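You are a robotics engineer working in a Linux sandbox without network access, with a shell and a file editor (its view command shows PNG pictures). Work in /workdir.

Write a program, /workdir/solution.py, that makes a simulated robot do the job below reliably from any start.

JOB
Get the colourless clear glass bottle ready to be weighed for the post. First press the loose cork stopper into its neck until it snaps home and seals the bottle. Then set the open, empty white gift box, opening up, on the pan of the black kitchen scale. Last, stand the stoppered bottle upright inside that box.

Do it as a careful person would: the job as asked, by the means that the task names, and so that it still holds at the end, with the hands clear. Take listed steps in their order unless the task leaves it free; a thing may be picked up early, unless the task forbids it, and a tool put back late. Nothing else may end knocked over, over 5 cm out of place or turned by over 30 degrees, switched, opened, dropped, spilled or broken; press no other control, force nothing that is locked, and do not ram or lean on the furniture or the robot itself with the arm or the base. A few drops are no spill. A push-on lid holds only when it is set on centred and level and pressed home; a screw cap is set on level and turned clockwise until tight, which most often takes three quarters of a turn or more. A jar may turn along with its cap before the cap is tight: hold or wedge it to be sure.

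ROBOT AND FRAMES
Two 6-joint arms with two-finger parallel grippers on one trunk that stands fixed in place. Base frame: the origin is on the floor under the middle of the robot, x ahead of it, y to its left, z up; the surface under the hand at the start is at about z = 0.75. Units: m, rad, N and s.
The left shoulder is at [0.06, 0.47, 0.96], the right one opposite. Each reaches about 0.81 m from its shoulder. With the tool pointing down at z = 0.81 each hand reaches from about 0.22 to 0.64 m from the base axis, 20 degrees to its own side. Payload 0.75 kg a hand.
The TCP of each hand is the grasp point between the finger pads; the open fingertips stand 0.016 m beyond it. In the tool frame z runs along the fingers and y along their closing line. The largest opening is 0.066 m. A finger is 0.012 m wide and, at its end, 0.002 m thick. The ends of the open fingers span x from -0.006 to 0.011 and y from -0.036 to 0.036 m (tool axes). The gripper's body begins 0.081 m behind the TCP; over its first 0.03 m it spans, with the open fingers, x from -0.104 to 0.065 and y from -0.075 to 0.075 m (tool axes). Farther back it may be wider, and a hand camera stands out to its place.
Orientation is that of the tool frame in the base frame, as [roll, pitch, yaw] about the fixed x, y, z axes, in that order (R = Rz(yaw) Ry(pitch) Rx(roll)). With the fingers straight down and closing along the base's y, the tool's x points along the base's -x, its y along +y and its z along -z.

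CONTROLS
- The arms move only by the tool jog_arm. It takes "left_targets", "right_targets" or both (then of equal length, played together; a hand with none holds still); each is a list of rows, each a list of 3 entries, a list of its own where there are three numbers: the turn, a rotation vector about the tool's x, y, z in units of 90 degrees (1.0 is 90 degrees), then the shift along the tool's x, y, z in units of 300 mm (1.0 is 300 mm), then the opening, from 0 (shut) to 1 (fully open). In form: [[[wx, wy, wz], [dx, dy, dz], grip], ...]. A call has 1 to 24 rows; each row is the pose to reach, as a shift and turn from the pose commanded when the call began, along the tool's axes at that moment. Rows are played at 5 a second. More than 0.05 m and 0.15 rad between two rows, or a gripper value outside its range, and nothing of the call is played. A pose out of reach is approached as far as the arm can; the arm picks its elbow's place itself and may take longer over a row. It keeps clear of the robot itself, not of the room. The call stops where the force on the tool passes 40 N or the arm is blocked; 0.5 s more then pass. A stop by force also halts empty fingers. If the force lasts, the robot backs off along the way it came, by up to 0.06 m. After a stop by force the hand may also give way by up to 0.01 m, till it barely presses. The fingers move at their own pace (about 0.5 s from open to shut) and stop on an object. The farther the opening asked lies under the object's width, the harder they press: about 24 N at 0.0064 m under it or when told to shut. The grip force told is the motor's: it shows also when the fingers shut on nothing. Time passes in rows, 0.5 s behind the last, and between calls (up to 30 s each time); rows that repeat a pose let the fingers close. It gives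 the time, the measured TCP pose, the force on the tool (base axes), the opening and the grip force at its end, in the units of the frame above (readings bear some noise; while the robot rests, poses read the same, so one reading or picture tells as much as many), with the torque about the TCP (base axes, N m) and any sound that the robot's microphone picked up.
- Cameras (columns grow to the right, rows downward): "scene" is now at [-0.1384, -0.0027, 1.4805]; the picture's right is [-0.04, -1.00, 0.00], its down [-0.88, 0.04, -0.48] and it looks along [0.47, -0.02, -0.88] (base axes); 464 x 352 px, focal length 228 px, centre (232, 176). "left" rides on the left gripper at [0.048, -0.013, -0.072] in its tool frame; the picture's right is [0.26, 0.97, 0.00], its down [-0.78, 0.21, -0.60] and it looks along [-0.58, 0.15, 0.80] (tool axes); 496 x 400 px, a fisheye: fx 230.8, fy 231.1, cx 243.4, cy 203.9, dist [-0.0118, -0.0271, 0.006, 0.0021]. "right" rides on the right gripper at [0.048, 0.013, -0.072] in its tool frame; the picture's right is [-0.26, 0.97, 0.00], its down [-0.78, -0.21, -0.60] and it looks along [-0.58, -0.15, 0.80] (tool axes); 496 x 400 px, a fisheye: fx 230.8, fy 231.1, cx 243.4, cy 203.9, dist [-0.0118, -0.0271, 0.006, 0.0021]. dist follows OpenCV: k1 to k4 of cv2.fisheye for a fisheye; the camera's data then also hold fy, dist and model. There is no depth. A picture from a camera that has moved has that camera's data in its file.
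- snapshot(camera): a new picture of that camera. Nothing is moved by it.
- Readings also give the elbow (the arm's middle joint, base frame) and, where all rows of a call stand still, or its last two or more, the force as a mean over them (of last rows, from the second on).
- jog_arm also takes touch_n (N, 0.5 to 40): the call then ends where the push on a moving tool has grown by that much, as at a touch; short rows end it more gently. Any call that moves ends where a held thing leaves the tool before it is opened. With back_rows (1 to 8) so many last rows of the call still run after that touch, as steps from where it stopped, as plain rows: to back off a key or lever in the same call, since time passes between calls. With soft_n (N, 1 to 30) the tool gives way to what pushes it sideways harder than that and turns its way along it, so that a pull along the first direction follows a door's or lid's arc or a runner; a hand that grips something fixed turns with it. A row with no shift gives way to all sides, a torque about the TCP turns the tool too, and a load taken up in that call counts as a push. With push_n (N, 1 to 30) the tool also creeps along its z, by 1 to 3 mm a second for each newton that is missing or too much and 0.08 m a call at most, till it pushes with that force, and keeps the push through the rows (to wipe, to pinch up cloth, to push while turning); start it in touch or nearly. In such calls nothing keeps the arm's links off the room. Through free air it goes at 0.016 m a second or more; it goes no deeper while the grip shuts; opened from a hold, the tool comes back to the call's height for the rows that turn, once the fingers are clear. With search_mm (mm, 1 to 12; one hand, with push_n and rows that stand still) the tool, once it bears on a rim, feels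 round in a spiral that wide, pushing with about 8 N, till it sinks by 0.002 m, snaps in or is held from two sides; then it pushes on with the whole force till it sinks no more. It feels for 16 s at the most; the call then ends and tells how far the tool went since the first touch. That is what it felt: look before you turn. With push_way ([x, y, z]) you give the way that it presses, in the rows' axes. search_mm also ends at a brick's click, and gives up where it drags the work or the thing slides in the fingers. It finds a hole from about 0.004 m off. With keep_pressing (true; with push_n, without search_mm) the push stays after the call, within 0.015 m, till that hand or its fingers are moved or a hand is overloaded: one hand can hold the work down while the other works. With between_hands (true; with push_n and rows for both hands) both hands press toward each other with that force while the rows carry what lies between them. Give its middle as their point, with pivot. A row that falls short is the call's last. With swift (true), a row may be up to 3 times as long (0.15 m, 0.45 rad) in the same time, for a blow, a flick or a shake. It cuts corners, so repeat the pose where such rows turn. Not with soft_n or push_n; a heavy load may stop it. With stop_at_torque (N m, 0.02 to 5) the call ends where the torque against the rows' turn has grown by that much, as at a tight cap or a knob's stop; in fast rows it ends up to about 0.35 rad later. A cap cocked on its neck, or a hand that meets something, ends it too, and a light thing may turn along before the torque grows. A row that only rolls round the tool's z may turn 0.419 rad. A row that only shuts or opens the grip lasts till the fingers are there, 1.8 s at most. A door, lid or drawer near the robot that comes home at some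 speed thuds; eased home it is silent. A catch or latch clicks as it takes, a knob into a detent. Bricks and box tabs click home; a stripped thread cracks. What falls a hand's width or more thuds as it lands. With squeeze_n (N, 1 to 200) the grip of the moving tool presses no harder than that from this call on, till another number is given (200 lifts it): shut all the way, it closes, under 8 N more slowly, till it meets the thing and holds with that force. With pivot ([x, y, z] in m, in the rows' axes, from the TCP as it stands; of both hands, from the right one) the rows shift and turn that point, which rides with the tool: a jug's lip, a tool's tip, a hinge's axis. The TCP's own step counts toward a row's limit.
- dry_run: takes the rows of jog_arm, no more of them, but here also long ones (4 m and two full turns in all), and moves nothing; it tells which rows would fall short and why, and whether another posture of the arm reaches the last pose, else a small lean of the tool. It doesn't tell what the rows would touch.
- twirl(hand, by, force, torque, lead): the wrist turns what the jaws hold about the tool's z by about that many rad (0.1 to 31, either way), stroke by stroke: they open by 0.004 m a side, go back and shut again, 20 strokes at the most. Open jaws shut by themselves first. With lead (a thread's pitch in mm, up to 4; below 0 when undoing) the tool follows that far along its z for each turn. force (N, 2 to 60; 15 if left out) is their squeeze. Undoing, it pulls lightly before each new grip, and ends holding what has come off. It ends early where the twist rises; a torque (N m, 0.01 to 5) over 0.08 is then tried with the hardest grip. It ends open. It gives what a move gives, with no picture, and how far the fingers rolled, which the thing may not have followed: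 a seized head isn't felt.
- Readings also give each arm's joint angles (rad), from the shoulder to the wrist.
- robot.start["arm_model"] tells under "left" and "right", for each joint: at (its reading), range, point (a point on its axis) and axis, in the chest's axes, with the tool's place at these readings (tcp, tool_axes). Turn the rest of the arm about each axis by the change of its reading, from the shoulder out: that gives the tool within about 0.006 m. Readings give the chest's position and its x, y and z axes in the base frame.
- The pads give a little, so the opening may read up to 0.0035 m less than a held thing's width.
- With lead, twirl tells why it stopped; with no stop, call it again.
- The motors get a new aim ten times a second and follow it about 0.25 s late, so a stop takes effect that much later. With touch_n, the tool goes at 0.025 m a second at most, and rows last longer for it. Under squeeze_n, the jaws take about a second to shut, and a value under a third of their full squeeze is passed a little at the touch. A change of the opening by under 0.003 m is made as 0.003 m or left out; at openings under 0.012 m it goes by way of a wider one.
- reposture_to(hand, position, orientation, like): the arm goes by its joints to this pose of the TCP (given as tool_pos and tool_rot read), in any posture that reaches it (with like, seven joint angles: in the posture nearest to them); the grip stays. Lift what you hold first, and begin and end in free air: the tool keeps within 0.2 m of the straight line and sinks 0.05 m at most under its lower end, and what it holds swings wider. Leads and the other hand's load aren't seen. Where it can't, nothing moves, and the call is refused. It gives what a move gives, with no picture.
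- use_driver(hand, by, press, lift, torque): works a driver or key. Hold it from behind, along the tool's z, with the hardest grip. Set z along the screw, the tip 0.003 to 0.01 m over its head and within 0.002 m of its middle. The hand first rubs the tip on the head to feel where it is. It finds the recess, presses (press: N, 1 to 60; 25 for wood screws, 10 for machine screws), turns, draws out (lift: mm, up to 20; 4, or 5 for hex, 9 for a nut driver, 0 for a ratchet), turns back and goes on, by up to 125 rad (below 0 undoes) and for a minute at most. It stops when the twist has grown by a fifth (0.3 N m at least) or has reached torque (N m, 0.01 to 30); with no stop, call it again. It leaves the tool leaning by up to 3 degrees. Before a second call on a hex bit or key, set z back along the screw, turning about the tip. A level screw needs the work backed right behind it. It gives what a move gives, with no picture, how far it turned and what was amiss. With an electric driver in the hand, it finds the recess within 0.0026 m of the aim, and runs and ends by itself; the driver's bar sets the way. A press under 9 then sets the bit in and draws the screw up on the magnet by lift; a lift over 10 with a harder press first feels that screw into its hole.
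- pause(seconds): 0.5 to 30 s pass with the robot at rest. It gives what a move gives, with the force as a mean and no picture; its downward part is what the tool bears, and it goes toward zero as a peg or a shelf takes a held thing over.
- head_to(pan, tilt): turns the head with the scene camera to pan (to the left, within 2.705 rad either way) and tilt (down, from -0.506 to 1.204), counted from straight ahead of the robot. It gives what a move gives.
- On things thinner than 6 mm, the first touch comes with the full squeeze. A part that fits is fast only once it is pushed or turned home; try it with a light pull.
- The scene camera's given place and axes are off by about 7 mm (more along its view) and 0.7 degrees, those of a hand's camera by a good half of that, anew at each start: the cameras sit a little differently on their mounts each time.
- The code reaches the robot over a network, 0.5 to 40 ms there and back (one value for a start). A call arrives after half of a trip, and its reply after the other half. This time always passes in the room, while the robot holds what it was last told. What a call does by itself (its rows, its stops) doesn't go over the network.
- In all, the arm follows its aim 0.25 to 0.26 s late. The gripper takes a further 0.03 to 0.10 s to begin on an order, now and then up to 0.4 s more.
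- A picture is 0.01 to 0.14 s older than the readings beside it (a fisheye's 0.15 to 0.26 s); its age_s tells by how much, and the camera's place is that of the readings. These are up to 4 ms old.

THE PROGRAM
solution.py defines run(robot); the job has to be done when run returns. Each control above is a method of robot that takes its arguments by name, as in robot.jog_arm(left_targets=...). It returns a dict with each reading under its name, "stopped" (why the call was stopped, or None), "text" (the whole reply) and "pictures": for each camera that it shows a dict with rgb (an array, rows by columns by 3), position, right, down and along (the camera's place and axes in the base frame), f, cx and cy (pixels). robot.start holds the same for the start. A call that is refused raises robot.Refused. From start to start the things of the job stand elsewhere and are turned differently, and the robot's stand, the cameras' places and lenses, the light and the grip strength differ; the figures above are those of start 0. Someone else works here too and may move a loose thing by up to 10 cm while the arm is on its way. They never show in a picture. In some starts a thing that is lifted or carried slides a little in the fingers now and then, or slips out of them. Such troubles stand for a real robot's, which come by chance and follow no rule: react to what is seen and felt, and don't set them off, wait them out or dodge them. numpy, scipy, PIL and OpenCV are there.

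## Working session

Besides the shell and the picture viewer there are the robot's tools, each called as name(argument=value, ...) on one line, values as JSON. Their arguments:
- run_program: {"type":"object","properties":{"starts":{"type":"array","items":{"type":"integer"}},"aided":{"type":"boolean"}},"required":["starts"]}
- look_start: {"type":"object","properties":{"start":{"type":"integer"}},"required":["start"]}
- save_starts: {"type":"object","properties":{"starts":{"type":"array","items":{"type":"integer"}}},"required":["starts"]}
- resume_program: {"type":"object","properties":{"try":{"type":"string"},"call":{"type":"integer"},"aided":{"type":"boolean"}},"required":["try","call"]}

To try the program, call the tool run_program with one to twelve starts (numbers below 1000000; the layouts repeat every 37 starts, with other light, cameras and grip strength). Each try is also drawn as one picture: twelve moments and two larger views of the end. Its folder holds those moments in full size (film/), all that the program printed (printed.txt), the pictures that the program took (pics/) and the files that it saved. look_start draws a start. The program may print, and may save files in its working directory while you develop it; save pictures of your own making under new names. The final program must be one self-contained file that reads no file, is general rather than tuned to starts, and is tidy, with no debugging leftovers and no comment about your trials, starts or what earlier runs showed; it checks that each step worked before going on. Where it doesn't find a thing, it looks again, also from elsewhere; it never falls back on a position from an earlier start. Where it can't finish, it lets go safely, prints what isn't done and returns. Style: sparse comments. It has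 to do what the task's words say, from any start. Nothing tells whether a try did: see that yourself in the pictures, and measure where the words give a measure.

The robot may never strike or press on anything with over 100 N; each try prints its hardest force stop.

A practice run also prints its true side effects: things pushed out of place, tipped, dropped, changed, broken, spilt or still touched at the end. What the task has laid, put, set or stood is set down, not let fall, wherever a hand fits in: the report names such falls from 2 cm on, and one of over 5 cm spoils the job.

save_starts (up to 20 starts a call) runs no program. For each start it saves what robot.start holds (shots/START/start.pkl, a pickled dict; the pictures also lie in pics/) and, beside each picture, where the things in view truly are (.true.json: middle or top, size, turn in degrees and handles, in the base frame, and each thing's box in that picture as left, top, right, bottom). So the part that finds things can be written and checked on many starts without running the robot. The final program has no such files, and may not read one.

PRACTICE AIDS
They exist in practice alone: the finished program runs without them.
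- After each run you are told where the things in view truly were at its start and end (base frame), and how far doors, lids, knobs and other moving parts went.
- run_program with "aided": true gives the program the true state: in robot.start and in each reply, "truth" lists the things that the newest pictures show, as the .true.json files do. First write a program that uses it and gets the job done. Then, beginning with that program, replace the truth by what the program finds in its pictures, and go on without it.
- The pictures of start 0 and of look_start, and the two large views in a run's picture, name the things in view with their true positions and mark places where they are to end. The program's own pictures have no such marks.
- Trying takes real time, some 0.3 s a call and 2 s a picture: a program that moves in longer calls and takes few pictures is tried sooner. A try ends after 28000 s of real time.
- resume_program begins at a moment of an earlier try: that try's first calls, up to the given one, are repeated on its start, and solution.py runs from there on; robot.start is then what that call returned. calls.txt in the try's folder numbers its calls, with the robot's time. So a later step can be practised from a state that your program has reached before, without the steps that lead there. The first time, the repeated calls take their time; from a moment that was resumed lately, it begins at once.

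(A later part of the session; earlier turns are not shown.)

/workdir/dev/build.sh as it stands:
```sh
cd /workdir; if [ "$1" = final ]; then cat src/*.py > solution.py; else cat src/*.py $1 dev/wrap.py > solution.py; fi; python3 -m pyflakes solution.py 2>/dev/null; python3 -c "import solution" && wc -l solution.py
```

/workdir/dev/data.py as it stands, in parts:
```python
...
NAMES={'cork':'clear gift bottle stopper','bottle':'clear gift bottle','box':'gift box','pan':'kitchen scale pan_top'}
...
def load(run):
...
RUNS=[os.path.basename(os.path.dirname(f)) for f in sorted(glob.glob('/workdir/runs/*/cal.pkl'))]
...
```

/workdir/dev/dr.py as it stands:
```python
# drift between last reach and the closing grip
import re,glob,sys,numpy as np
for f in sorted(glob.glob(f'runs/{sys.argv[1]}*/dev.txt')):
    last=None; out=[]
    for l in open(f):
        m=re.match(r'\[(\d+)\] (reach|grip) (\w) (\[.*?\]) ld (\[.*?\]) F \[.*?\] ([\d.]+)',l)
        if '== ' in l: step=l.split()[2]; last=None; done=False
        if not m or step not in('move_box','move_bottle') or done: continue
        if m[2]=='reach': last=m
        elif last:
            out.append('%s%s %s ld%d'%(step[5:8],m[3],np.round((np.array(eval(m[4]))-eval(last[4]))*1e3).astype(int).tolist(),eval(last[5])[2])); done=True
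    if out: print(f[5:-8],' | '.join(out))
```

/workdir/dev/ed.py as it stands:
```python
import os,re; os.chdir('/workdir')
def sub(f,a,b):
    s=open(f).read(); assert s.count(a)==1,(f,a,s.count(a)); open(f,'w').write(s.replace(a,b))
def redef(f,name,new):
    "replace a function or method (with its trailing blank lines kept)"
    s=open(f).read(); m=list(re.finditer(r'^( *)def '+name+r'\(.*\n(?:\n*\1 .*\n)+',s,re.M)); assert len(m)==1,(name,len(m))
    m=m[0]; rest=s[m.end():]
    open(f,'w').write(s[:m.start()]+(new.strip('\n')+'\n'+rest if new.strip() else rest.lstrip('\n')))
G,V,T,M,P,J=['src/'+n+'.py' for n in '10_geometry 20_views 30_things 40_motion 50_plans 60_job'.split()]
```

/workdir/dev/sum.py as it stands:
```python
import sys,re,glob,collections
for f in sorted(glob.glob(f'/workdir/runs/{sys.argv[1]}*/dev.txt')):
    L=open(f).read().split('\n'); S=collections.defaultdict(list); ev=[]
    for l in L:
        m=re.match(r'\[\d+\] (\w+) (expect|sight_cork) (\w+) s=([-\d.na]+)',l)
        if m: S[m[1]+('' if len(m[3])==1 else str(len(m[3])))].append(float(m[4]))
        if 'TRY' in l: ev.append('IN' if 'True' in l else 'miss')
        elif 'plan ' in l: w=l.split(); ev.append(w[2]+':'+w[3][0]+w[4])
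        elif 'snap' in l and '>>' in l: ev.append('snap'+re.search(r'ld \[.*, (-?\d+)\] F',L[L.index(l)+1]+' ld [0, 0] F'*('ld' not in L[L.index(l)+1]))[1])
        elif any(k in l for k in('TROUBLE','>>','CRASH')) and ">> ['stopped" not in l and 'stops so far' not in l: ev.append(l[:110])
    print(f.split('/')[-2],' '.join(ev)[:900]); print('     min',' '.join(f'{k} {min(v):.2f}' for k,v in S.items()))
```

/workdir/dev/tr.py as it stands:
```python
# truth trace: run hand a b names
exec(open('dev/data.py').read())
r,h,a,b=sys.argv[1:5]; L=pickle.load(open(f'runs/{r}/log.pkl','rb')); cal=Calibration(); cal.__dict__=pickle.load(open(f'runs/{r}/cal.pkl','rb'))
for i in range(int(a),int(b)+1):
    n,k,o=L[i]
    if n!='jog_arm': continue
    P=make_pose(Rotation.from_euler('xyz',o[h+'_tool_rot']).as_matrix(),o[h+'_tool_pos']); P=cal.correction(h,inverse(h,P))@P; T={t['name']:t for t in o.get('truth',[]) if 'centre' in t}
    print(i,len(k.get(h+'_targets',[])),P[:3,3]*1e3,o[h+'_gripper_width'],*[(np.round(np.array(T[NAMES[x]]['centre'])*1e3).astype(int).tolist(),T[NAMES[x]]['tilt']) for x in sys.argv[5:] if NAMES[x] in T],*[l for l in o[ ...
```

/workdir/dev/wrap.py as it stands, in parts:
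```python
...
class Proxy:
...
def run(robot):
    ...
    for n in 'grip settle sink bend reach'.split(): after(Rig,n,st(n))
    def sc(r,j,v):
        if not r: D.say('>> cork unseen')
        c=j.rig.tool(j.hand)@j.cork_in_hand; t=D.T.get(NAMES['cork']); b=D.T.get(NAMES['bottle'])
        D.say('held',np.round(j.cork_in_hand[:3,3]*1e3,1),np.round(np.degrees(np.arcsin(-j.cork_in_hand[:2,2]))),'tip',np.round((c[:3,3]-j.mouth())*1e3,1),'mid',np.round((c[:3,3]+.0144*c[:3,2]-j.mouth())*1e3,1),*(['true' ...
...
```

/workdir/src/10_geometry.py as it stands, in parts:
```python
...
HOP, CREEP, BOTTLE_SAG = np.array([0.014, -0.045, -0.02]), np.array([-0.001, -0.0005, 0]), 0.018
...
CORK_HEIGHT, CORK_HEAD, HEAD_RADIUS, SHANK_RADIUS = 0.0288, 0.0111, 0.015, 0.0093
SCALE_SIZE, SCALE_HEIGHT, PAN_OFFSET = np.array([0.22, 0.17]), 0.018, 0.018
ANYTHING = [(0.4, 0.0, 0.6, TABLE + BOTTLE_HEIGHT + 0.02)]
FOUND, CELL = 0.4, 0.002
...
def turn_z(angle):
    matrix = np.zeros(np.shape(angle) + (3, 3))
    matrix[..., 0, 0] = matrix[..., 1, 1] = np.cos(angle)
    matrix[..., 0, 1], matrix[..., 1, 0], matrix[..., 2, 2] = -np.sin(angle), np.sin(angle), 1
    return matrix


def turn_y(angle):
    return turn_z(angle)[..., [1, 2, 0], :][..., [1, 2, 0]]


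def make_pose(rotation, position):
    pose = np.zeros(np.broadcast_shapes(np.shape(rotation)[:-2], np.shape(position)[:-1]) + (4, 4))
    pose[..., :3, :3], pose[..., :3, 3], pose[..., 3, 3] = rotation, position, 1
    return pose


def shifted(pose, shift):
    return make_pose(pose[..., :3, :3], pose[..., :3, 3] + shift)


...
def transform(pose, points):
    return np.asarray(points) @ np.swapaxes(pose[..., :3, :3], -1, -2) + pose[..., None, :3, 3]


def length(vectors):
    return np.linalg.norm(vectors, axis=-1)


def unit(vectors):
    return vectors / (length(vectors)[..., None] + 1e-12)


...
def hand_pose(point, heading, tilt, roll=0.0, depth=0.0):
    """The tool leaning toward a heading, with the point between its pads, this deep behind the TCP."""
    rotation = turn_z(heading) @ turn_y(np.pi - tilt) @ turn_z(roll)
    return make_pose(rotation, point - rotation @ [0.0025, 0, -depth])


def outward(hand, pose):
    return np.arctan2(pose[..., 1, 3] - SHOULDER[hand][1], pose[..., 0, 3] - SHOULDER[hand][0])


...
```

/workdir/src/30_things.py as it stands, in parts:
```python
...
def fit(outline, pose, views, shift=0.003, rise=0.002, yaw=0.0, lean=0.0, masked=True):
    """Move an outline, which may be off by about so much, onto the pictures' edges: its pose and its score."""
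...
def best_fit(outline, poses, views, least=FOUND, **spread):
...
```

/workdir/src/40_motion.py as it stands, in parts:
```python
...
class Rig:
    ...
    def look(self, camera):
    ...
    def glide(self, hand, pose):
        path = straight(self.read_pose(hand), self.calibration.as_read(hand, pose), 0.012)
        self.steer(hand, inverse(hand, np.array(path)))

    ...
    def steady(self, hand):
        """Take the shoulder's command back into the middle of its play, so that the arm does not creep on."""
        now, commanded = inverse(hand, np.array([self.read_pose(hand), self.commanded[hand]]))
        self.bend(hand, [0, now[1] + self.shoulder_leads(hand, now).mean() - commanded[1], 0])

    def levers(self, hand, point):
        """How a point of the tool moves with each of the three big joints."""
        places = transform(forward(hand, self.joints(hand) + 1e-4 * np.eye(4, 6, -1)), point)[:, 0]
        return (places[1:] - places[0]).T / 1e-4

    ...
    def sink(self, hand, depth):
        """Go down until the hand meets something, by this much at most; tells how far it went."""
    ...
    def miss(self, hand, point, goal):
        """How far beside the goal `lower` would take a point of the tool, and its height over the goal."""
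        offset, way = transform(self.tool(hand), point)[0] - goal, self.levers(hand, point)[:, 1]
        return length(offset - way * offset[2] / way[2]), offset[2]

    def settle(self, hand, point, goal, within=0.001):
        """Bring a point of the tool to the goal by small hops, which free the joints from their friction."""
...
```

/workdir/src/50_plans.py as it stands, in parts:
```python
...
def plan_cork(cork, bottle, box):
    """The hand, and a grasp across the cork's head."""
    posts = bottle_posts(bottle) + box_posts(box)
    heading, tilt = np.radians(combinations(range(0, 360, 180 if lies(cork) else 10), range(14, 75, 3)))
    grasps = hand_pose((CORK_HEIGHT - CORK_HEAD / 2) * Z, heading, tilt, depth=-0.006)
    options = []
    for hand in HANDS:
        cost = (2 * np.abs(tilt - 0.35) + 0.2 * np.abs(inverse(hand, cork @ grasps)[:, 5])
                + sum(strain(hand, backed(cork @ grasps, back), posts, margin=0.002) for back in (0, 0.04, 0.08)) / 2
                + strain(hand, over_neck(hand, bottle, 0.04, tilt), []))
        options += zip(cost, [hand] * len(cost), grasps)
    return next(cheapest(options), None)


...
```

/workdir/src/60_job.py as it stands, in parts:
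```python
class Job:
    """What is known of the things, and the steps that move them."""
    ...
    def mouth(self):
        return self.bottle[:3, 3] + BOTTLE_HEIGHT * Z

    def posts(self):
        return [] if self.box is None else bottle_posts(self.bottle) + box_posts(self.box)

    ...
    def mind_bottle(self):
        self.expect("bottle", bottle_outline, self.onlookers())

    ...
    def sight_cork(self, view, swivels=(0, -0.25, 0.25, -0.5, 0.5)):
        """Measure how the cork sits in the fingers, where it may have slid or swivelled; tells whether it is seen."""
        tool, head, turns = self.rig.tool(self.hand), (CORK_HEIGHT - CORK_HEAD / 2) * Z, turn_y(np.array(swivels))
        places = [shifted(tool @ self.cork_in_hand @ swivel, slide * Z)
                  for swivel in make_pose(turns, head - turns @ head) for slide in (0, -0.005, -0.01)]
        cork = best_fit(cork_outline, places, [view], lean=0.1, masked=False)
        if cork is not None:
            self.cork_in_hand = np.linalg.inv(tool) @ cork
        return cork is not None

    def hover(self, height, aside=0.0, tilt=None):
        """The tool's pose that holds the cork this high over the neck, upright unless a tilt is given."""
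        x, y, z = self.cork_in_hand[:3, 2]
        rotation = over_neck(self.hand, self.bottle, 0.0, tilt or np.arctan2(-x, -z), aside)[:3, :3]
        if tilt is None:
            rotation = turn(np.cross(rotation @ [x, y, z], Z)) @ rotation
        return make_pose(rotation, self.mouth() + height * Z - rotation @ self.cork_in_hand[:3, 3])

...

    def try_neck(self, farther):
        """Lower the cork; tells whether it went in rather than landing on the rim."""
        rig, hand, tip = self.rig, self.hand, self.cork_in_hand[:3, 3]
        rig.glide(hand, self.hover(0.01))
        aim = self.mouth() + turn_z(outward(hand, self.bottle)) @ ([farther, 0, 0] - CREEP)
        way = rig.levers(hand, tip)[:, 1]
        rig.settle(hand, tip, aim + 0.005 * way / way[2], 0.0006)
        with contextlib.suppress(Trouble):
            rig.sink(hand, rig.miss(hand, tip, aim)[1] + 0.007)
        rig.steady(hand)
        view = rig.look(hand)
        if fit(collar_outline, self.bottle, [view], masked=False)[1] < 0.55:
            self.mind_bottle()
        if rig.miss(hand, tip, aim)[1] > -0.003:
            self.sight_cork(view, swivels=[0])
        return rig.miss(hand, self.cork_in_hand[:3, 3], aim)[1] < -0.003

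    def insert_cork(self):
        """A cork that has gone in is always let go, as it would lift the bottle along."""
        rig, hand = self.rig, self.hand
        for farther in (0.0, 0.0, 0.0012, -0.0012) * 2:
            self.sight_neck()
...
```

```bash
cd /workdir; grep -E "corked expect|TROUBLE|found cork|plan |settle|heard" runs/018_start18/dev.txt | cut -c1-130 | head -30; python3 dev/tr.py 018_start18 right 100 240 cork bottle | cut -c1-100 | awk 'NR%2==1' | head -50
```

```text
[51] found cork None None [0.327, -0.041, 1.036]
[51] plan press right 15
[55] corked expect r s=0.47 [0.337, -0.0423, 0.7528] d [8.6, -4.6, 3.2] 0 [0.325, -0.037, 0.888] 0
[55] TROUBLE the bottle is not where it was
[105] found cork None None [0.327, -0.041, 1.036]
[105] plan press right 15
[108] corked expect r s=0.50 [0.3358, -0.043, 0.7552] d [7.5, -5.2, 5.4] 0 [0.325, -0.037, 0.888] 0
[111] corked expect r s=0.51 [0.3354, -0.0434, 0.7549] d [-0.1, -0.1, -0.9] 0 [0.325, -0.037, 0.888] 0
[120] TROUBLE something is under the right hand
[170] plan press right 15
[174] corked expect r s=0.52 [0.3283, -0.0394, 0.7501] d [0.2, -1.8, -0.3] 0 [0.325, -0.037, 0.888] 0
[177] corked expect r s=0.59 [0.3283, -0.0388, 0.7488] d [0.3, 0.7, -1.7] 0 [0.325, -0.037, 0.888] 0
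[181] >> ['heard: thud'] None
[183] settle r [0.3286, -0.0404, 1.058] ld [-1, 0, -2] F [-3, -4, 1] 0.0119 
[194] TROUBLE stopped in row 1 (right hand): the force on the tool passed its limit at 40 N (the readings are from after the stop)
[202] settle r [0.3273, -0.0411, 1.0599] ld [2, 2, -9] F [2, 4, 7] 0.0119 
[211] TROUBLE stopped in row 1 (right hand): the force on the tool passed its limit at 40 N (the readings are from after the stop)
[217] settle r [0.3277, -0.0399, 1.0603] ld [0, 0, -9] F [-8, -11, -5] 0.0119 
[225] TROUBLE stopped in row 1 (right hand): the force on the tool passed its limit at 40 N (the readings are from after the stop)
[228] TROUBLE the cork did not snap home
[278] plan press right 15
[282] corked expect r s=1.04 [0.3281, -0.0396, 0.7413] d [-0.2, -1.9, -8.8] 0 [0.325, -0.037, 0.889] 0
[285] corked expect r s=0.99 [0.3278, -0.04, 0.7417] d [-0.3, -0.7, 0.8] 0 [0.325, -0.037, 0.889] 0
[285] TROUBLE the cork was not found
[335] found cork [0.6673, -0.1424, 0.7455] 0 [0.667, -0.142, 0.763]
[335] plan cork right 35
[338] TROUBLE the cork is not where it was
[388] found cork [0.6678, -0.1423, 0.7441] 0 [0.667, -0.142, 0.763]
[388] plan cork right 35
[401] TROUBLE the cork is not where it was
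102 6 [ 403.9 -356.1 1131.2] 0.0661 ([327, -41, 1036], 33) ([325, -37, 888], 0)
109 3 [ 336.1  -37.9 1078.4] 0.0661 ([327, -41, 1036], 33) ([325, -37, 888], 0)
113 2 [ 336.4  -41.2 1073.9] 0.0115 ([327, -44, 1036], 33) ([325, -39, 889], 1)
115 4 [ 335.8  -46.8 1071.3] 0.0115 ([331, -40, 1036], 50) ([326, -37, 889], 0)
117 4 [ 334.6  -44.3 1068.9] 0.0119 ([332, -37, 1036], 53) ([326, -36, 889], 1)
119 4 [ 334.9  -43.9 1068.2] 0.0121 ([333, -36, 1036], 53) ([326, -35, 889], 1)
121 3 [ 336.8  -43.8 1122.4] 0.0115 ([330, -38, 1036], 53) ([325, -37, 889], 0)
123 10 [ 403.6 -354.9 1132.1] 0.0659 ([331, -38, 1035], 53) ([325, -37, 888], 0)
127 0 [ 403.1 -355.9 1131.5] 0.0659 ([331, -38, 1035], 53) ([325, -37, 888], 0)
133 0 [ 402.4 -356.1 1132.1] 0.0659 ([331, -38, 1035], 53) ([325, -37, 888], 0)
137 0 [ 402.3 -356.5 1132.7] 0.0659 ([331, -38, 1035], 53) ([325, -37, 888], 0)
141 0 [ 401.9 -356.5 1133.3] 0.0659 ([331, -38, 1035], 53) ([325, -37, 888], 0)
147 8 [ 273.7 -276.7 1142.6] 0.0659 ([331, -38, 1035], 53) ([325, -37, 888], 0)
153 6 [ 312.1 -168.1 1138.7] 0.0659 ([331, -38, 1035], 53) ([325, -37, 888], 0)
157 6 [ 418.9  -59.6 1169.9] 0.0659 ([331, -38, 1035], 53) ([325, -37, 888], 0)
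161 2 [ 431.6 -166.1 1128.2] 0.0659 ([331, -38, 1035], 53) ([325, -37, 888], 0)
167 6 [ 402.7 -356.6 1131.7] 0.0659 ([331, -38, 1035], 53) ([325, -37, 888], 0)
172 11 [ 329.1  -36.4 1092.7] 0.0659 ([331, -38, 1035], 53) ([325, -37, 888], 0)
178 3 [ 331.1  -33.8 1078.2] 0.0119 ([331, -38, 1035], 53) ([325, -37, 888], 0)
180 4 [ 324.2  -43.1 1062.6] 0.0119 ([340, -41, 1036], 89) ([325, -37, 889], 0)
182 4 [ 327.8  -41.5 1059.1] 0.0119 ([325, -37, 888], 0)
184 1 [ 328.5  -40.6 1055.4] 0.0119 ([325, -37, 888], 0)
186 1 [ 328.7  -40.1 1049.8] 0.0119 ([325, -37, 888], 0)
188 1 [ 328.   -39.2 1046.3] 0.0119 ([325, -37, 888], 0)
190 1 [ 328.   -39.1 1046.2] 0.0121 ([325, -37, 888], 0)
192 1 [ 328.   -39.2 1046.1] 0.0121 ([325, -37, 889], 0)
194 1 [ 328.1  -39.2 1046.1] 0.0119 ([325, -37, 888], 0)
196 1 [ 327.7  -40.4 1053. ] 0.0119 ([325, -37, 888], 0)
198 4 [ 324.6  -41.4 1081.5] 0.0119 ([325, -37, 888], 0)
200 4 [ 327.3  -40.8 1056.5] 0.0119 ([325, -37, 888], 0)
202 4 [ 327.3  -41.  1060. ] 0.0119 ([325, -37, 888], 0)
204 1 [ 327.5  -40.7 1050.8] 0.0119 ([325, -37, 888], 0)
206 1 [ 328.6  -39.4 1046.5] 0.0121 ([325, -37, 889], 0)
208 1 [ 328.7  -39.3 1046.5] 0.0119 ([325, -37, 888], 0)
210 1 [ 328.8  -39.3 1046.3] 0.0121 ([325, -37, 888], 0)
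212 1 [ 328.4  -39.9 1046.6] 0.0119 ([325, -37, 888], 0)
214 1 [ 328.   -41.1 1057.6] 0.0119 ([325, -37, 889], 0)
216 4 [ 326.   -41.9 1057.3] 0.0119 ([325, -37, 889], 0)
218 1 [ 327.5  -40.  1057.3] 0.0119 ([325, -37, 889], 0)
220 1 [ 327.2  -40.2 1051.2] 0.0119 ([325, -37, 889], 0)
222 1 [ 327.4  -40.4 1046.5] 0.0119 ([325, -37, 889], 0)
224 1 [ 328.4  -39.2 1046.2] 0.0119 ([325, -37, 889], 0)
226 1 [ 328.4  -39.9 1046.6] 0.0119 ([325, -37, 889], 0)
228 1 [ 327.9  -41.  1057.4] 0.0119 ([325, -37, 889], 0)
230 3 [ 328.7  -40.6 1118.4] 0.0659 ([325, -37, 889], 0)
232 0 [ 399.3 -359.6 1129.4] 0.0659 ([325, -37, 889], 0)
238 0 [ 398.8 -359.8 1129.4] 0.0659 ([325, -37, 889], 0)
```

```bash
cd /workdir; cat > dev/th2.py <<'E'
exec(open('dev/data.py').read()); exec(open('src/60_job.py').read())
class R: 
    def tool(s,h): return s.P
head=(CORK_HEIGHT - CORK_HEAD / 2) * Z
for r in RUNS:
    if not re.match(sys.argv[1],r): continue
    V={v.n:v for v in load(r)}; j=Job.__new__(Job); j.rig=R(); prior=None; col=None
    for l in open(f'runs/{r}/dev.txt'):
        m=re.match(r'\[(\d+)\] collar try_neck \w s=([\d.]+) (\[.*?\]) d (\[.*?\])',l)
        if m: col=m
        m=re.match(r'\[(\d+)\] held (\[.*?\]) (\[.*?\])',l)
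        if not m: continue
        v=V[int(m[1])]; a=-np.sin(np.radians(eval(m[3]))); z=np.r_[a,-np.sqrt(1-a@a)]; x=unit(np.cross([0,1,0],z)); old=make_pose(np.c_[x,np.cross(z,x),z],np.array(eval(m[2]))/1e3)
        if col and col[1]==m[1]:
            j.hand=v.camera; j.rig.P=v.hand; j.cork_in_hand=prior; j.sight_cork(v)
            s0=fit(cork_outline,v.hand@prior,[v],shift=.001,rise=.001,lean=.04,masked=False)[1]; s1=fit(cork_outline,v.hand@j.cork_in_hand,[v],shift=.001,rise=.001,lean=.04,masked=False)[1]
            off=length((transform(v.hand@prior,head)[0]-eval(col[3]))[:2])*1e3
            t=v.T[NAMES['cork']]
            print(r,v.n,'same %.2f best %.2f tilt %2.0f | collar %s off %.1f | true z %d tilt %d'%(s0,s1,np.degrees(np.arccos((v.hand@j.cork_in_hand)[2,2])),col[2],off,t['centre'][2]*1e3-1041.2,t['tilt']),flush=True)
        prior=old
E
time python3 dev/th2.py '01[1-7]'
```

```text
014_start14 175 same 0.85 best 0.90 tilt  9 | collar 0.58 off 2.2 | true z 0 tilt 2
014_start22 180 same 0.66 best 0.69 tilt  7 | collar 1.04 off 1.5 | true z -6 tilt 3
014_start6 193 same 0.70 best 0.73 tilt  5 | collar 1.16 off 0.9 | true z -7 tilt 3
015_start34 192 same 0.69 best 0.71 tilt  5 | collar 1.15 off 0.5 | true z -5 tilt 4
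016_start13 102 same 0.83 best 0.85 tilt  4 | collar 1.12 off 2.1 | true z -8 tilt 3
016_start16 106 same 0.70 best 0.79 tilt  3 | collar 1.11 off 1.0 | true z -6 tilt 3
016_start7 100 same 0.70 best 0.71 tilt  1 | collar 1.01 off 0.4 | true z -5 tilt 4
017_start18 101 same 0.63 best 0.96 tilt 24 | collar 0.99 off 4.8 | true z -3 tilt 24
017_start18 123 same 0.51 best 0.88 tilt 21 | collar 1.12 off 3.0 | true z 0 tilt 22
017_start18 144 same 0.73 best 0.80 tilt 10 | collar 1.06 off 1.9 | true z 0 tilt 10
017_start18 169 same 0.09 best 0.80 tilt 30 | collar 1.03 off 6.4 | true z -4 tilt 32
017_start23 101 same 0.77 best 0.78 tilt  1 | collar 1.05 off 1.3 | true z -8 tilt 2
017_start24 102 same 0.76 best 0.77 tilt  1 | collar 1.06 off 1.3 | true z -8 tilt 2
017_start26 100 same 0.81 best 0.81 tilt  4 | collar 0.99 off 2.5 | true z -7 tilt 3
017_start27 98 same 0.79 best 0.82 tilt  1 | collar 1.05 off 2.3 | true z -5 tilt 3
017_start28 98 same 0.79 best 0.80 tilt  1 | collar 0.99 off 0.9 | true z -6 tilt 3
017_start30 107 same 0.58 best 0.57 tilt  3 | collar 0.68 off 4.0 | true z -7 tilt 4
017_start31 108 same 0.55 best 0.66 tilt 32 | collar 0.91 off 0.7 | true z -9 tilt 3
017_start32 100 same 0.61 best 0.66 tilt  1 | collar 1.03 off 0.7 | true z -5 tilt 3
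017_start33 117 same 0.72 best 0.72 tilt  1 | collar 1.19 off 1.2 | true z -5 tilt 3
real	0m29.210s
user	0m38.487s
sys	0m2.501s
```

```bash
cd /workdir && cat > /tmp/e.py <<'E'
exec(open('dev/ed.py').read())
sub(G,'''SCALE_SIZE, SCALE_HEIGHT,''','''HEAD_MIDDLE = (CORK_HEIGHT - CORK_HEAD / 2) * Z
SCALE_SIZE, SCALE_HEIGHT,''')
sub(P,'hand_pose((CORK_HEIGHT - CORK_HEAD / 2) * Z, heading','hand_pose(HEAD_MIDDLE, heading')
redef(J,'sight_cork','''
    def sight_cork(self, view, least=FOUND):
        """Measure how the cork sits in the fingers, where it may have slid or swivelled; tells whether it is seen."""
        tool, turns = self.rig.tool(self.hand), turn_y(np.linspace(-0.5, 0.5, 5))
        places = [shifted(tool @ self.cork_in_hand @ swivel, slide * Z)
                  for swivel in make_pose(turns, HEAD_MIDDLE - turns @ HEAD_MIDDLE) for slide in (0, -0.005, -0.01)]
        cork = best_fit(cork_outline, places, [view], least, lean=0.1, masked=False)
        if cork is not None:
            self.cork_in_hand = np.linalg.inv(tool) @ cork
        return cork is not None
''')
redef(J,'try_neck','''
    def try_neck(self, farther):
        """Lower the cork; tells whether it went in rather than landing on the rim."""
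        rig, hand, tip = self.rig, self.hand, self.cork_in_hand[:3, 3]
        rig.glide(hand, self.hover(0.01))
        aim = self.mouth() + turn_z(outward(hand, self.bottle)) @ ([farther, 0, 0] - CREEP)
        way = rig.levers(hand, tip)[:, 1]
        rig.settle(hand, tip, aim + 0.005 * way / way[2], 0.0006)
        with contextlib.suppress(Trouble):
            rig.sink(hand, rig.miss(hand, tip, aim)[1] + 0.007)
        rig.steady(hand)
        view = rig.look(hand)
        collar, score = fit(collar_outline, self.bottle, [view], masked=False)
        if score < 0.55:
            self.mind_bottle()
        _, unmoved = fit(cork_outline, self.held_cork(), [view], shift=0.001, rise=0.001, lean=0.04, masked=False)
        self.sight_cork(view, max(FOUND, unmoved + 0.2))
        cork = self.held_cork()
        cocked = cork[2, 2] < 0.95 and length(transform(cork, HEAD_MIDDLE)[0, :2] - collar[:2, 3]) > 0.003
        return cork[2, 3] < aim[2] - 0.003 and not cocked
''')
sub(J,'''    def posts(self):''','''    def held_cork(self):
        return self.rig.tool(self.hand) @ self.cork_in_hand

    def posts(self):''')
sub(J,'''        tool, turns = self.rig.tool(self.hand), turn_y(np.linspace(-0.5, 0.5, 5))
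        places = [shifted(tool @ self.cork_in_hand @ swivel, slide * Z)''','''        turns = turn_y(np.linspace(-0.5, 0.5, 5))
        places = [shifted(self.held_cork() @ swivel, slide * Z)''')
sub(J,'''            self.cork_in_hand = np.linalg.inv(tool) @ cork
''','''            self.cork_in_hand = np.linalg.inv(self.rig.tool(self.hand)) @ cork
''')
sub('dev/wrap.py','''    def sc(r,j,v):
        if not r: D.say''','''    def sc(r,j,v,*a):
        if not r and not a: D.say''')
E
python3 /tmp/e.py; sh dev/build.sh
```

```text
1448 solution.py
```

run_program(starts=[11,20,37,18,26,55,40,43,46,56], aided=true)

```text
start 11: the program ran to its end; ended at 278 s after 245 calls; force stops 0; side effects: none; picture: runs/019_start11/film.png
truly, at the start (base frame, m): clear gift bottle middle [0.437, 0.136, 0.888], turned 171.0 degrees; gift box middle [0.505, 0.03, 0.776], turned -170.0 degrees; kitchen scale pan top [0.418, -0.13, 0.768], turned -90.0 degrees; gift box top [0.505, 0.03, 0.754], turned -170.0 degrees; clear gift bottle stopper middle [0.37, 0.17, 0.764], turned -90.0 degrees; kitchen scale tare button middle [0.314, -0.185, 0.769], slid to -0.0 (shut 0.0, open 0.002); kitchen scale middle [0.4, -0.13, 0.759], turned -90.0 degrees
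truly, at the end (base frame, m): clear gift bottle middle [0.419, -0.13, 0.91], turned 174.0 degrees; gift box middle [0.418, -0.13, 0.794], turned 179.0 degrees; kitchen scale pan top [0.418, -0.13, 0.768], turned -90.0 degrees; gift box top [0.418, -0.13, 0.772], turned 179.0 degrees; clear gift bottle stopper middle [0.419, -0.13, 1.047], turned -114.0 degrees; kitchen scale tare button middle [0.314, -0.185, 0.769], slid to -0.0 (shut 0.0, open 0.002); kitchen scale middle [0.4, -0.13, 0.759], turned -90.0 degrees; silver rhinestone strip middle [0.602, -0.37, 0.751], its own corners [[0.496, -0.333, 0.751], [0.492, -0.348, 0.751], [0.711, -0.399, 0.751], [0.715, -0.384, 0.751]], 100% lying open; sponge middle [0.65, 0.35, 0.766]
truly, parts that move: kitchen scale tare button slides from 0 (shut) to 2 (open) mm: -0 at the start, -0 to -0 on the way, -0 at the end; dial turns from 0 (shut) to 355 (open) degrees: 0 at the start, 0 to 0 on the way, 0 at the end
Done: the corked bottle stands in the box on the scale.

start 20: the program ran to its end; ended at 276 s after 243 calls; force stops 0; side effects: none; picture: runs/019_start20/film.png
truly, at the start (base frame, m): clear gift bottle middle [0.244, 0.057, 0.888], turned -148.0 degrees; gift box middle [0.514, 0.074, 0.776], turned 3.0 degrees; kitchen scale pan top [0.368, -0.13, 0.768], turned -90.0 degrees; gift box top [0.514, 0.074, 0.754], turned 3.0 degrees; clear gift bottle stopper middle [0.32, 0.17, 0.764], turned -90.0 degrees; kitchen scale middle [0.35, -0.13, 0.759], turned -90.0 degrees; kitchen scale tare button middle [0.264, -0.185, 0.769], slid to -0.0 (shut 0.0, open 0.002)
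truly, at the end (base frame, m): clear gift bottle middle [0.374, -0.131, 0.91], turned 178.0 degrees; gift box middle [0.373, -0.132, 0.794], turned -1.0 degrees; kitchen scale pan top [0.368, -0.13, 0.768], turned -90.0 degrees; gift box top [0.373, -0.132, 0.772], turned -1.0 degrees; clear gift bottle stopper middle [0.374, -0.131, 1.047], turned -127.0 degrees; silver rhinestone strip middle [0.552, -0.37, 0.751], its own corners [[0.446, -0.333, 0.751], [0.442, -0.348, 0.751], [0.661, -0.399, 0.751], [0.665, -0.384, 0.751]], 100% lying open; sponge middle [0.6, 0.35, 0.766]; kitchen scale tare button middle [0.264, -0.185, 0.769], slid to -0.0 (shut 0.0, open 0.002); dial middle [0.61, 0.205, 0.798], turned to 0.0 degrees (shut 0.0, open 355.0); kitchen scale middle [0.35, -0.13, 0.759], turned -90.0 degrees; kitchen timer middle [0.61, 0.205, 0.767], turned -80.0 degrees
truly, parts that move: kitchen scale tare button slides from 0 (shut) to 2 (open) mm: -0 at the start, -0 to -0 on the way, -0 at the end; dial turns from 0 (shut) to 355 (open) degrees: 0 at the start, 0 to 0 on the way, 0 at the end
Done: the corked bottle stands in the box on the scale.

start 37: the program ran to its end; ended at 266 s after 241 calls; force stops 0; side effects: none; picture: runs/019_start37/film.png
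truly, at the start (base frame, m): clear gift bottle middle [0.271, 0.09, 0.888], turned 35.0 degrees; gift box middle [0.415, 0.035, 0.776], turned 92.0 degrees; kitchen scale pan top [0.318, -0.13, 0.768], turned -90.0 degrees; gift box top [0.415, 0.035, 0.754], turned 92.0 degrees; clear gift bottle stopper middle [0.27, 0.17, 0.764], turned -90.0 degrees; kitchen scale middle [0.3, -0.13, 0.759], turned -90.0 degrees; kitchen scale tare button middle [0.214, -0.185, 0.769], slid to -0.0 (shut 0.0, open 0.002); dial middle [0.56, 0.205, 0.798], turned to 0.0 degrees (shut 0.0, open 355.0); kitchen timer middle [0.56, 0.205, 0.767], turned -80.0 degrees
truly, at the end (base frame, m): clear gift bottle middle [0.314, -0.131, 0.91], turned 11.0 degrees; gift box middle [0.319, -0.128, 0.794], turned 90.0 degrees; kitchen scale pan top [0.318, -0.13, 0.768], turned -90.0 degrees; gift box top [0.319, -0.128, 0.772], turned 90.0 degrees; clear gift bottle stopper middle [0.314, -0.131, 1.047], turned -61.0 degrees; silver rhinestone strip middle [0.502, -0.37, 0.751], its own corners [[0.396, -0.333, 0.751], [0.392, -0.348, 0.751], [0.611, -0.399, 0.751], [0.615, -0.384, 0.751]], 100% lying open; sponge middle [0.55, 0.35, 0.766]; dial middle [0.56, 0.205, 0.798], turned to 0.0 degrees (shut 0.0, open 355.0); kitchen timer middle [0.56, 0.205, 0.767], turned -80.0 degrees; gold bottle middle [0.648, -0.272, 0.782], turned -90.0 degrees; kitchen scale tare button middle [0.214, -0.185, 0.769], slid to -0.0 (shut 0.0, open 0.002); kitchen scale middle [0.3, -0.13, 0.759], turned -90.0 degrees
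truly, parts that move: kitchen scale tare button slides from 0 (shut) to 2 (open) mm: -0 at the start, -0 to -0 on the way, -0 at the end; dial turns from 0 (shut) to 355 (open) degrees: 0 at the start, 0 to 0 on the way, 0 at the end
Done: the corked bottle stands in the box on the scale.

start 18: the program ran to its end; ended at 533 s after 457 calls; force stops 0; side effects: none; picture: runs/019_start18/film.png
truly, at the start (base frame, m): clear gift bottle middle [0.325, -0.037, 0.888], turned 86.0 degrees; gift box middle [0.474, 0.081, 0.776], turned 106.0 degrees; kitchen scale pan top [0.368, -0.18, 0.768], turned -90.0 degrees; gift box top [0.474, 0.081, 0.754], turned 106.0 degrees; clear gift bottle stopper middle [0.32, 0.12, 0.764], turned -90.0 degrees; kitchen scale tare button middle [0.264, -0.235, 0.769], slid to -0.0 (shut 0.0, open 0.002); kitchen scale middle [0.35, -0.18, 0.759], turned -90.0 degrees
truly, at the end (base frame, m): clear gift bottle middle [0.373, -0.177, 0.91], turned 92.0 degrees; gift box middle [0.372, -0.177, 0.794], turned 90.0 degrees; kitchen scale pan top [0.368, -0.18, 0.768], turned -90.0 degrees; gift box top [0.372, -0.177, 0.772], turned 90.0 degrees; clear gift bottle stopper middle [0.373, -0.177, 1.047], turned -51.0 degrees; kitchen scale tare button middle [0.264, -0.235, 0.769], slid to -0.0 (shut 0.0, open 0.002); kitchen scale middle [0.35, -0.18, 0.759], turned -90.0 degrees; silver rhinestone strip middle [0.552, -0.42, 0.751], its own corners [[0.446, -0.383, 0.751], [0.442, -0.398, 0.751], [0.661, -0.449, 0.751], [0.665, -0.434, 0.751]], 100% lying open; sponge middle [0.6, 0.3, 0.766]; dial middle [0.61, 0.155, 0.798], turned to 0.0 degrees (shut 0.0, open 355.0)
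truly, parts that move: kitchen scale tare button slides from 0 (shut) to 2 (open) mm: -0 at the start, -0 to -0 on the way, -0 at the end; dial turns from 0 (shut) to 355 (open) degrees: 0 at the start, 0 to 0 on the way, 0 at the end
Looking again: stopped in row 4 (right hand): the held thing left the tool.
Looking again: stopped in row 3 (right hand): the held thing left the tool.
Done: the corked bottle stands in the box on the scale.

start 26: the program ran to its end; ended at 326 s after 286 calls; force stops 0; side effects: none; picture: runs/019_start26/film.png
truly, at the start (base frame, m): clear gift bottle middle [0.355, 0.07, 0.888], turned -48.0 degrees; gift box middle [0.536, 0.194, 0.776], turned -106.0 degrees; kitchen scale pan top [0.418, -0.08, 0.768], turned -90.0 degrees; gift box top [0.536, 0.194, 0.754], turned -106.0 degrees; clear gift bottle stopper middle [0.37, 0.22, 0.764], turned -90.0 degrees
truly, at the end (base frame, m): clear gift bottle middle [0.425, -0.079, 0.91], turned -85.0 degrees; gift box middle [0.421, -0.079, 0.794], turned 180.0 degrees; kitchen scale pan top [0.418, -0.08, 0.768], turned -90.0 degrees; gift box top [0.421, -0.079, 0.772], turned 180.0 degrees; clear gift bottle stopper middle [0.425, -0.079, 1.047], turned -103.0 degrees; silver rhinestone strip middle [0.602, -0.32, 0.751], its own corners [[0.496, -0.283, 0.751], [0.492, -0.298, 0.751], [0.711, -0.349, 0.751], [0.715, -0.334, 0.751]], 100% lying open; kitchen scale tare button middle [0.314, -0.135, 0.769], slid to -0.0 (shut 0.0, open 0.002); dial middle [0.66, 0.255, 0.798], turned to 0.0 degrees (shut 0.0, open 355.0); sponge middle [0.65, 0.4, 0.766]
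truly, parts that move: dial turns from 0 (shut) to 355 (open) degrees: 0 at the start, 0 to 0 on the way, 0 at the end; kitchen scale tare button slides from 0 (shut) to 2 (open) mm: -0 at the start, -0 to -0 on the way, -0 at the end
Done: the corked bottle stands in the box on the scale.

start 55: the program ran to its end; ended at 516 s after 448 calls; force stops 0; side effects: none; picture: runs/019_start55/film.png
truly, at the start (base frame, m): clear gift bottle middle [0.325, -0.037, 0.888], turned 86.0 degrees; gift box middle [0.474, 0.081, 0.776], turned 106.0 degrees; kitchen scale pan top [0.368, -0.18, 0.768], turned -90.0 degrees; gift box top [0.474, 0.081, 0.754], turned 106.0 degrees; clear gift bottle stopper middle [0.32, 0.12, 0.764], turned -90.0 degrees; kitchen scale tare button middle [0.264, -0.235, 0.769], slid to -0.0 (shut 0.0, open 0.002); kitchen scale middle [0.35, -0.18, 0.759], turned -90.0 degrees
truly, at the end (base frame, m): clear gift bottle middle [0.372, -0.171, 0.91], turned 80.0 degrees; gift box middle [0.374, -0.174, 0.794], turned -180.0 degrees; kitchen scale pan top [0.368, -0.18, 0.768], turned -90.0 degrees; gift box top [0.374, -0.174, 0.772], turned -180.0 degrees; clear gift bottle stopper middle [0.372, -0.171, 1.047], turned -154.0 degrees; kitchen scale tare button middle [0.264, -0.235, 0.769], slid to -0.0 (shut 0.0, open 0.002); kitchen scale middle [0.35, -0.18, 0.759], turned -90.0 degrees; silver rhinestone strip middle [0.552, -0.42, 0.751], its own corners [[0.446, -0.383, 0.751], [0.442, -0.398, 0.751], [0.661, -0.449, 0.751], [0.665, -0.434, 0.751]], 100% lying open; sponge middle [0.6, 0.3, 0.766]; dial middle [0.61, 0.155, 0.798], turned to 0.0 degrees (shut 0.0, open 355.0)
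truly, parts that move: kitchen scale tare button slides from 0 (shut) to 2 (open) mm: -0 at the start, -0 to -0 on the way, -0 at the end; dial turns from 0 (shut) to 355 (open) degrees: 0 at the start, 0 to 0 on the way, 0 at the end
Looking again: stopped in row 4 (right hand): the held thing left the tool.
Done: the corked bottle stands in the box on the scale.

start 40: the program ran to its end; ended at 285 s after 254 calls; force stops 0; side effects: none; picture: runs/019_start40/film.png
truly, at the start (base frame, m): clear gift bottle middle [0.313, 0.062, 0.888], turned 18.0 degrees; gift box middle [0.488, 0.078, 0.776], turned -10.0 degrees; kitchen scale pan top [0.368, -0.08, 0.768], turned -90.0 degrees; gift box top [0.488, 0.078, 0.754], turned -10.0 degrees; clear gift bottle stopper middle [0.32, 0.22, 0.764], turned -90.0 degrees
truly, at the end (base frame, m): clear gift bottle middle [0.374, -0.086, 0.91], turned -7.0 degrees; gift box middle [0.368, -0.086, 0.794], turned -15.0 degrees; kitchen scale pan top [0.368, -0.08, 0.768], turned -90.0 degrees; gift box top [0.368, -0.086, 0.772], turned -15.0 degrees; clear gift bottle stopper middle [0.374, -0.086, 1.047], turned -79.0 degrees; dial middle [0.61, 0.255, 0.798], turned to 0.0 degrees (shut 0.0, open 355.0); silver rhinestone strip middle [0.552, -0.32, 0.751], its own corners [[0.446, -0.283, 0.751], [0.442, -0.298, 0.751], [0.661, -0.349, 0.751], [0.665, -0.334, 0.751]], 100% lying open; sponge middle [0.6, 0.4, 0.766]; kitchen timer middle [0.61, 0.255, 0.767], turned -80.0 degrees; kitchen scale tare button middle [0.264, -0.135, 0.769], slid to -0.0 (shut 0.0, open 0.002)
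truly, parts that move: dial turns from 0 (shut) to 355 (open) degrees: 0 at the start, 0 to 0 on the way, 0 at the end; kitchen scale tare button slides from 0 (shut) to 2 (open) mm: -0 at the start, -0 to -0 on the way, -0 at the end
Done: the corked bottle stands in the box on the scale.

start 43: the program ran to its end; ended at 279 s after 240 calls; force stops 0; side effects: none; picture: runs/019_start43/film.png
truly, at the start (base frame, m): clear gift bottle middle [0.393, 0.171, 0.888], turned -45.0 degrees; gift box middle [0.434, 0.033, 0.776], turned -17.0 degrees; kitchen scale pan top [0.368, -0.13, 0.768], turned -90.0 degrees; gift box top [0.434, 0.033, 0.754], turned -17.0 degrees; clear gift bottle stopper middle [0.32, 0.17, 0.764], turned -90.0 degrees; kitchen scale tare button middle [0.264, -0.185, 0.769], slid to -0.0 (shut 0.0, open 0.002); kitchen scale middle [0.35, -0.13, 0.759], turned -90.0 degrees
truly, at the end (base frame, m): clear gift bottle middle [0.369, -0.126, 0.91], turned -92.0 degrees; gift box middle [0.367, -0.127, 0.794], turned 0.0 degrees; kitchen scale pan top [0.368, -0.13, 0.768], turned -90.0 degrees; gift box top [0.367, -0.127, 0.772], turned 0.0 degrees; clear gift bottle stopper middle [0.369, -0.126, 1.047], turned 142.0 degrees; sponge middle [0.6, 0.35, 0.766]; silver rhinestone strip middle [0.552, -0.37, 0.751], its own corners [[0.446, -0.333, 0.751], [0.442, -0.348, 0.751], [0.661, -0.399, 0.751], [0.665, -0.384, 0.751]], 100% lying open; dial middle [0.61, 0.205, 0.798], turned to 0.0 degrees (shut 0.0, open 355.0); kitchen scale tare button middle [0.264, -0.185, 0.769], slid to -0.0 (shut 0.0, open 0.002); kitchen timer middle [0.61, 0.205, 0.767], turned -80.0 degrees; kitchen scale middle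 [0.35, -0.13, 0.759], turned -90.0 degrees
truly, parts that move: kitchen scale tare button slides from 0 (shut) to 2 (open) mm: -0 at the start, -0 to -0 on the way, -0 at the end; dial turns from 0 (shut) to 355 (open) degrees: 0 at the start, 0 to 0 on the way, 0 at the end
Done: the corked bottle stands in the box on the scale.

start 46: the program ran to its end; ended at 290 s after 251 calls; force stops 0; side effects: none; picture: runs/019_start46/film.png
truly, at the start (base frame, m): clear gift bottle middle [0.397, 0.131, 0.888], turned -91.0 degrees; gift box middle [0.476, 0.029, 0.776], turned 101.0 degrees; kitchen scale pan top [0.368, -0.13, 0.768], turned -90.0 degrees; gift box top [0.476, 0.029, 0.754], turned 101.0 degrees; clear gift bottle stopper middle [0.32, 0.17, 0.764], turned -90.0 degrees; kitchen scale middle [0.35, -0.13, 0.759], turned -90.0 degrees; kitchen scale tare button middle [0.264, -0.185, 0.769], slid to -0.0 (shut 0.0, open 0.002)
truly, at the end (base frame, m): clear gift bottle middle [0.371, -0.128, 0.91], turned -89.0 degrees; gift box middle [0.368, -0.128, 0.794], turned 90.0 degrees; kitchen scale pan top [0.368, -0.13, 0.768], turned -90.0 degrees; gift box top [0.368, -0.128, 0.772], turned 90.0 degrees; clear gift bottle stopper middle [0.371, -0.128, 1.047], turned -61.0 degrees; silver rhinestone strip middle [0.552, -0.37, 0.751], its own corners [[0.446, -0.333, 0.751], [0.442, -0.348, 0.751], [0.661, -0.399, 0.751], [0.665, -0.384, 0.751]], 100% lying open; sponge middle [0.6, 0.35, 0.766]; dial middle [0.61, 0.205, 0.798], turned to 0.0 degrees (shut 0.0, open 355.0); kitchen scale tare button middle [0.264, -0.185, 0.769], slid to -0.0 (shut 0.0, open 0.002); kitchen scale middle [0.35, -0.13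, 0.759], turned -90.0 degrees; kitchen timer middle [0.61, 0.205, 0.767], turned -80.0 degrees
truly, parts that move: kitchen scale tare button slides from 0 (shut) to 2 (open) mm: -0 at the start, -0 to -0 on the way, -0 at the end; dial turns from 0 (shut) to 355 (open) degrees: 0 at the start, 0 to 0 on the way, 0 at the end
Done: the corked bottle stands in the box on the scale.

start 56: the program ran to its end; ended at 408 s after 346 calls; force stops 0; side effects: none; picture: runs/019_start56/film.png
truly, at the start (base frame, m): clear gift bottle middle [0.346, 0.084, 0.888], turned 38.0 degrees; gift box middle [0.53, 0.161, 0.776], turned -113.0 degrees; kitchen scale pan top [0.418, -0.08, 0.768], turned -90.0 degrees; gift box top [0.53, 0.161, 0.754], turned -113.0 degrees; clear gift bottle stopper middle [0.37, 0.22, 0.764], turned -90.0 degrees
truly, at the end (base frame, m): clear gift bottle middle [0.424, -0.081, 0.91], turned 0.0 degrees; gift box middle [0.42, -0.08, 0.794], turned -180.0 degrees; kitchen scale pan top [0.418, -0.08, 0.768], turned -90.0 degrees; gift box top [0.42, -0.08, 0.772], turned -180.0 degrees; clear gift bottle stopper middle [0.424, -0.081, 1.047], turned -145.0 degrees; silver rhinestone strip middle [0.602, -0.32, 0.751], its own corners [[0.496, -0.283, 0.751], [0.492, -0.298, 0.751], [0.711, -0.349, 0.751], [0.715, -0.334, 0.751]], 100% lying open; kitchen scale tare button middle [0.314, -0.135, 0.769], slid to -0.0 (shut 0.0, open 0.002); dial middle [0.66, 0.255, 0.798], turned to 0.0 degrees (shut 0.0, open 355.0); sponge middle [0.65, 0.4, 0.766]
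truly, parts that move: dial turns from 0 (shut) to 355 (open) degrees: 0 at the start, 0 to 0 on the way, 0 at the end; kitchen scale tare button slides from 0 (shut) to 2 (open) mm: -0 at the start, -0 to -0 on the way, -0 at the end
Looking again: the box is not where it was.
Done: the corked bottle stands in the box on the scale.
```

```bash
cd /workdir; mkdir -p keep && cp -r src keep/src_019; python3 dev/sum.py 019 | cut -c1-420; python3 dev/dr.py 019
```

```text
019_start11 cork:l47 IN press:l15 snap-25 box:r40 bottle:l80
     min cork 0.88 bottle2 0.67 neck 0.75 corked 0.64 box 0.95 box3 0.65 scale3 0.75 box2 0.98 boxed3 0.54
019_start18 cork:l29 IN press:r15 snap-24 relay:l10 box:r20 [219] TROUBLE stopped in row 4 (right hand): the held thing left the tool box:r20 [294] TROUBLE stopped in row 3 (right hand): the held thing left the tool box:r20 bottle:r40
     min cork 0.94 bottle2 0.65 neck 0.78 corked 0.79 box 1.00 box3 0.87 scale3 0.80 box2 1.08 boxed3 0.60
019_start20 cork:l14 IN press:l0 snap-38 box:r50 bottle:r40
     min cork 0.86 bottle2 0.55 neck 0.64 corked 0.86 box 0.83 box3 0.87 scale3 0.86 box2 1.09 boxed3 0.52
019_start26 cork:l20 IN press:l10 snap-20 relay:l10 box:r40 bottle:r50
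     min cork 0.83 bottle2 0.58 neck 0.67 corked 0.80 box 1.22 box3 0.79 scale3 0.85 box2 1.09 boxed3 0.60
019_start37 cork:l44 IN press:l0 snap-19 box:r10 bottle:r50
     min cork 0.77 bottle2 0.52 neck 0.70 corked 0.71 box 1.09 box3 0.93 scale3 0.66 box2 0.96 boxed3 0.62
019_start40 cork:l20 IN press:l5 snap-24 box:l50 bottle:r50
     min cork 0.87 bottle2 0.52 neck 0.71 corked 0.71 box 1.35 box3 0.76 scale3 0.94 box2 0.89 boxed3 0.61
019_start43 cork:l41 IN press:l0 snap-25 box:r30 bottle:l80
     min cork 0.98 bottle2 0.51 neck 0.89 corked 0.85 box 1.15 box3 0.71 scale3 0.89 box2 0.91 boxed3 0.60
019_start46 cork:l41 IN press:l5 snap-39 box:r20 bottle:l80
     min cork 0.69 bottle2 0.63 neck 0.79 corked 0.62 box 1.11 box3 0.93 scale3 0.89 box2 0.98 boxed3 0.57
019_start55 cork:l26 miss miss IN press:r15 snap-24 relay:l10 box:r20 [282] TROUBLE stopped in row 4 (right hand): the held thing left the tool box:r20 bottle:r40
     min cork 0.75 bottle2 0.61 neck 0.68 corked 0.80 box 0.97 box3 0.88 scale3 0.88 box2 0.99 boxed3 0.60
019_start56 cork:l14 IN press:l5 snap-31 relay:l10 [134] TROUBLE the box is not where it was relay:l10 box:r40 bottle:r50
     min cork 0.90 bottle2 0.57 neck 0.66 corked 0.70 box 0.19 box3 0.82 scale3 0.78 box2 1.09 boxed3 0.59
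019_start11 boxr [-1, 0, -2] ld-10 | botl [1, 0, 0] ld-3
019_start18 boxl [-1, -1, -1] ld-8 | boxr [2, 2, 3] ld27 | boxr [-1, -1, -2] ld-11 | boxr [1, -1, -1] ld-12 | botr [1, 1, 0] ld-5
019_start20 boxr [3, -1, 1] ld25 | botr [0, 1, 1] ld0
019_start26 boxl [-1, 0, -1] ld-5 | boxr [-1, -1, -3] ld0 | botr [-1, 0, 2] ld30
019_start37 boxr [1, 0, 0] ld-9 | botr [1, 1, 1] ld-4
019_start40 boxl [1, 1, 1] ld-5 | botr [1, 0, 1] ld26
019_start43 boxr [2, 1, 2] ld-6 | botl [1, 0, 0] ld-2
019_start46 boxr [-1, 1, -1] ld21 | botl [1, -1, 0] ld-3
019_start55 boxl [1, 0, 1] ld21 | boxr [0, 2, 0] ld-9 | boxr [2, -1, 0] ld-10 | botr [0, 0, 0] ld-5
019_start56 boxl [0, 0, 0] ld-6 | boxr [0, 2, 1] ld37 | botr [0, 0, 1] ld28
```

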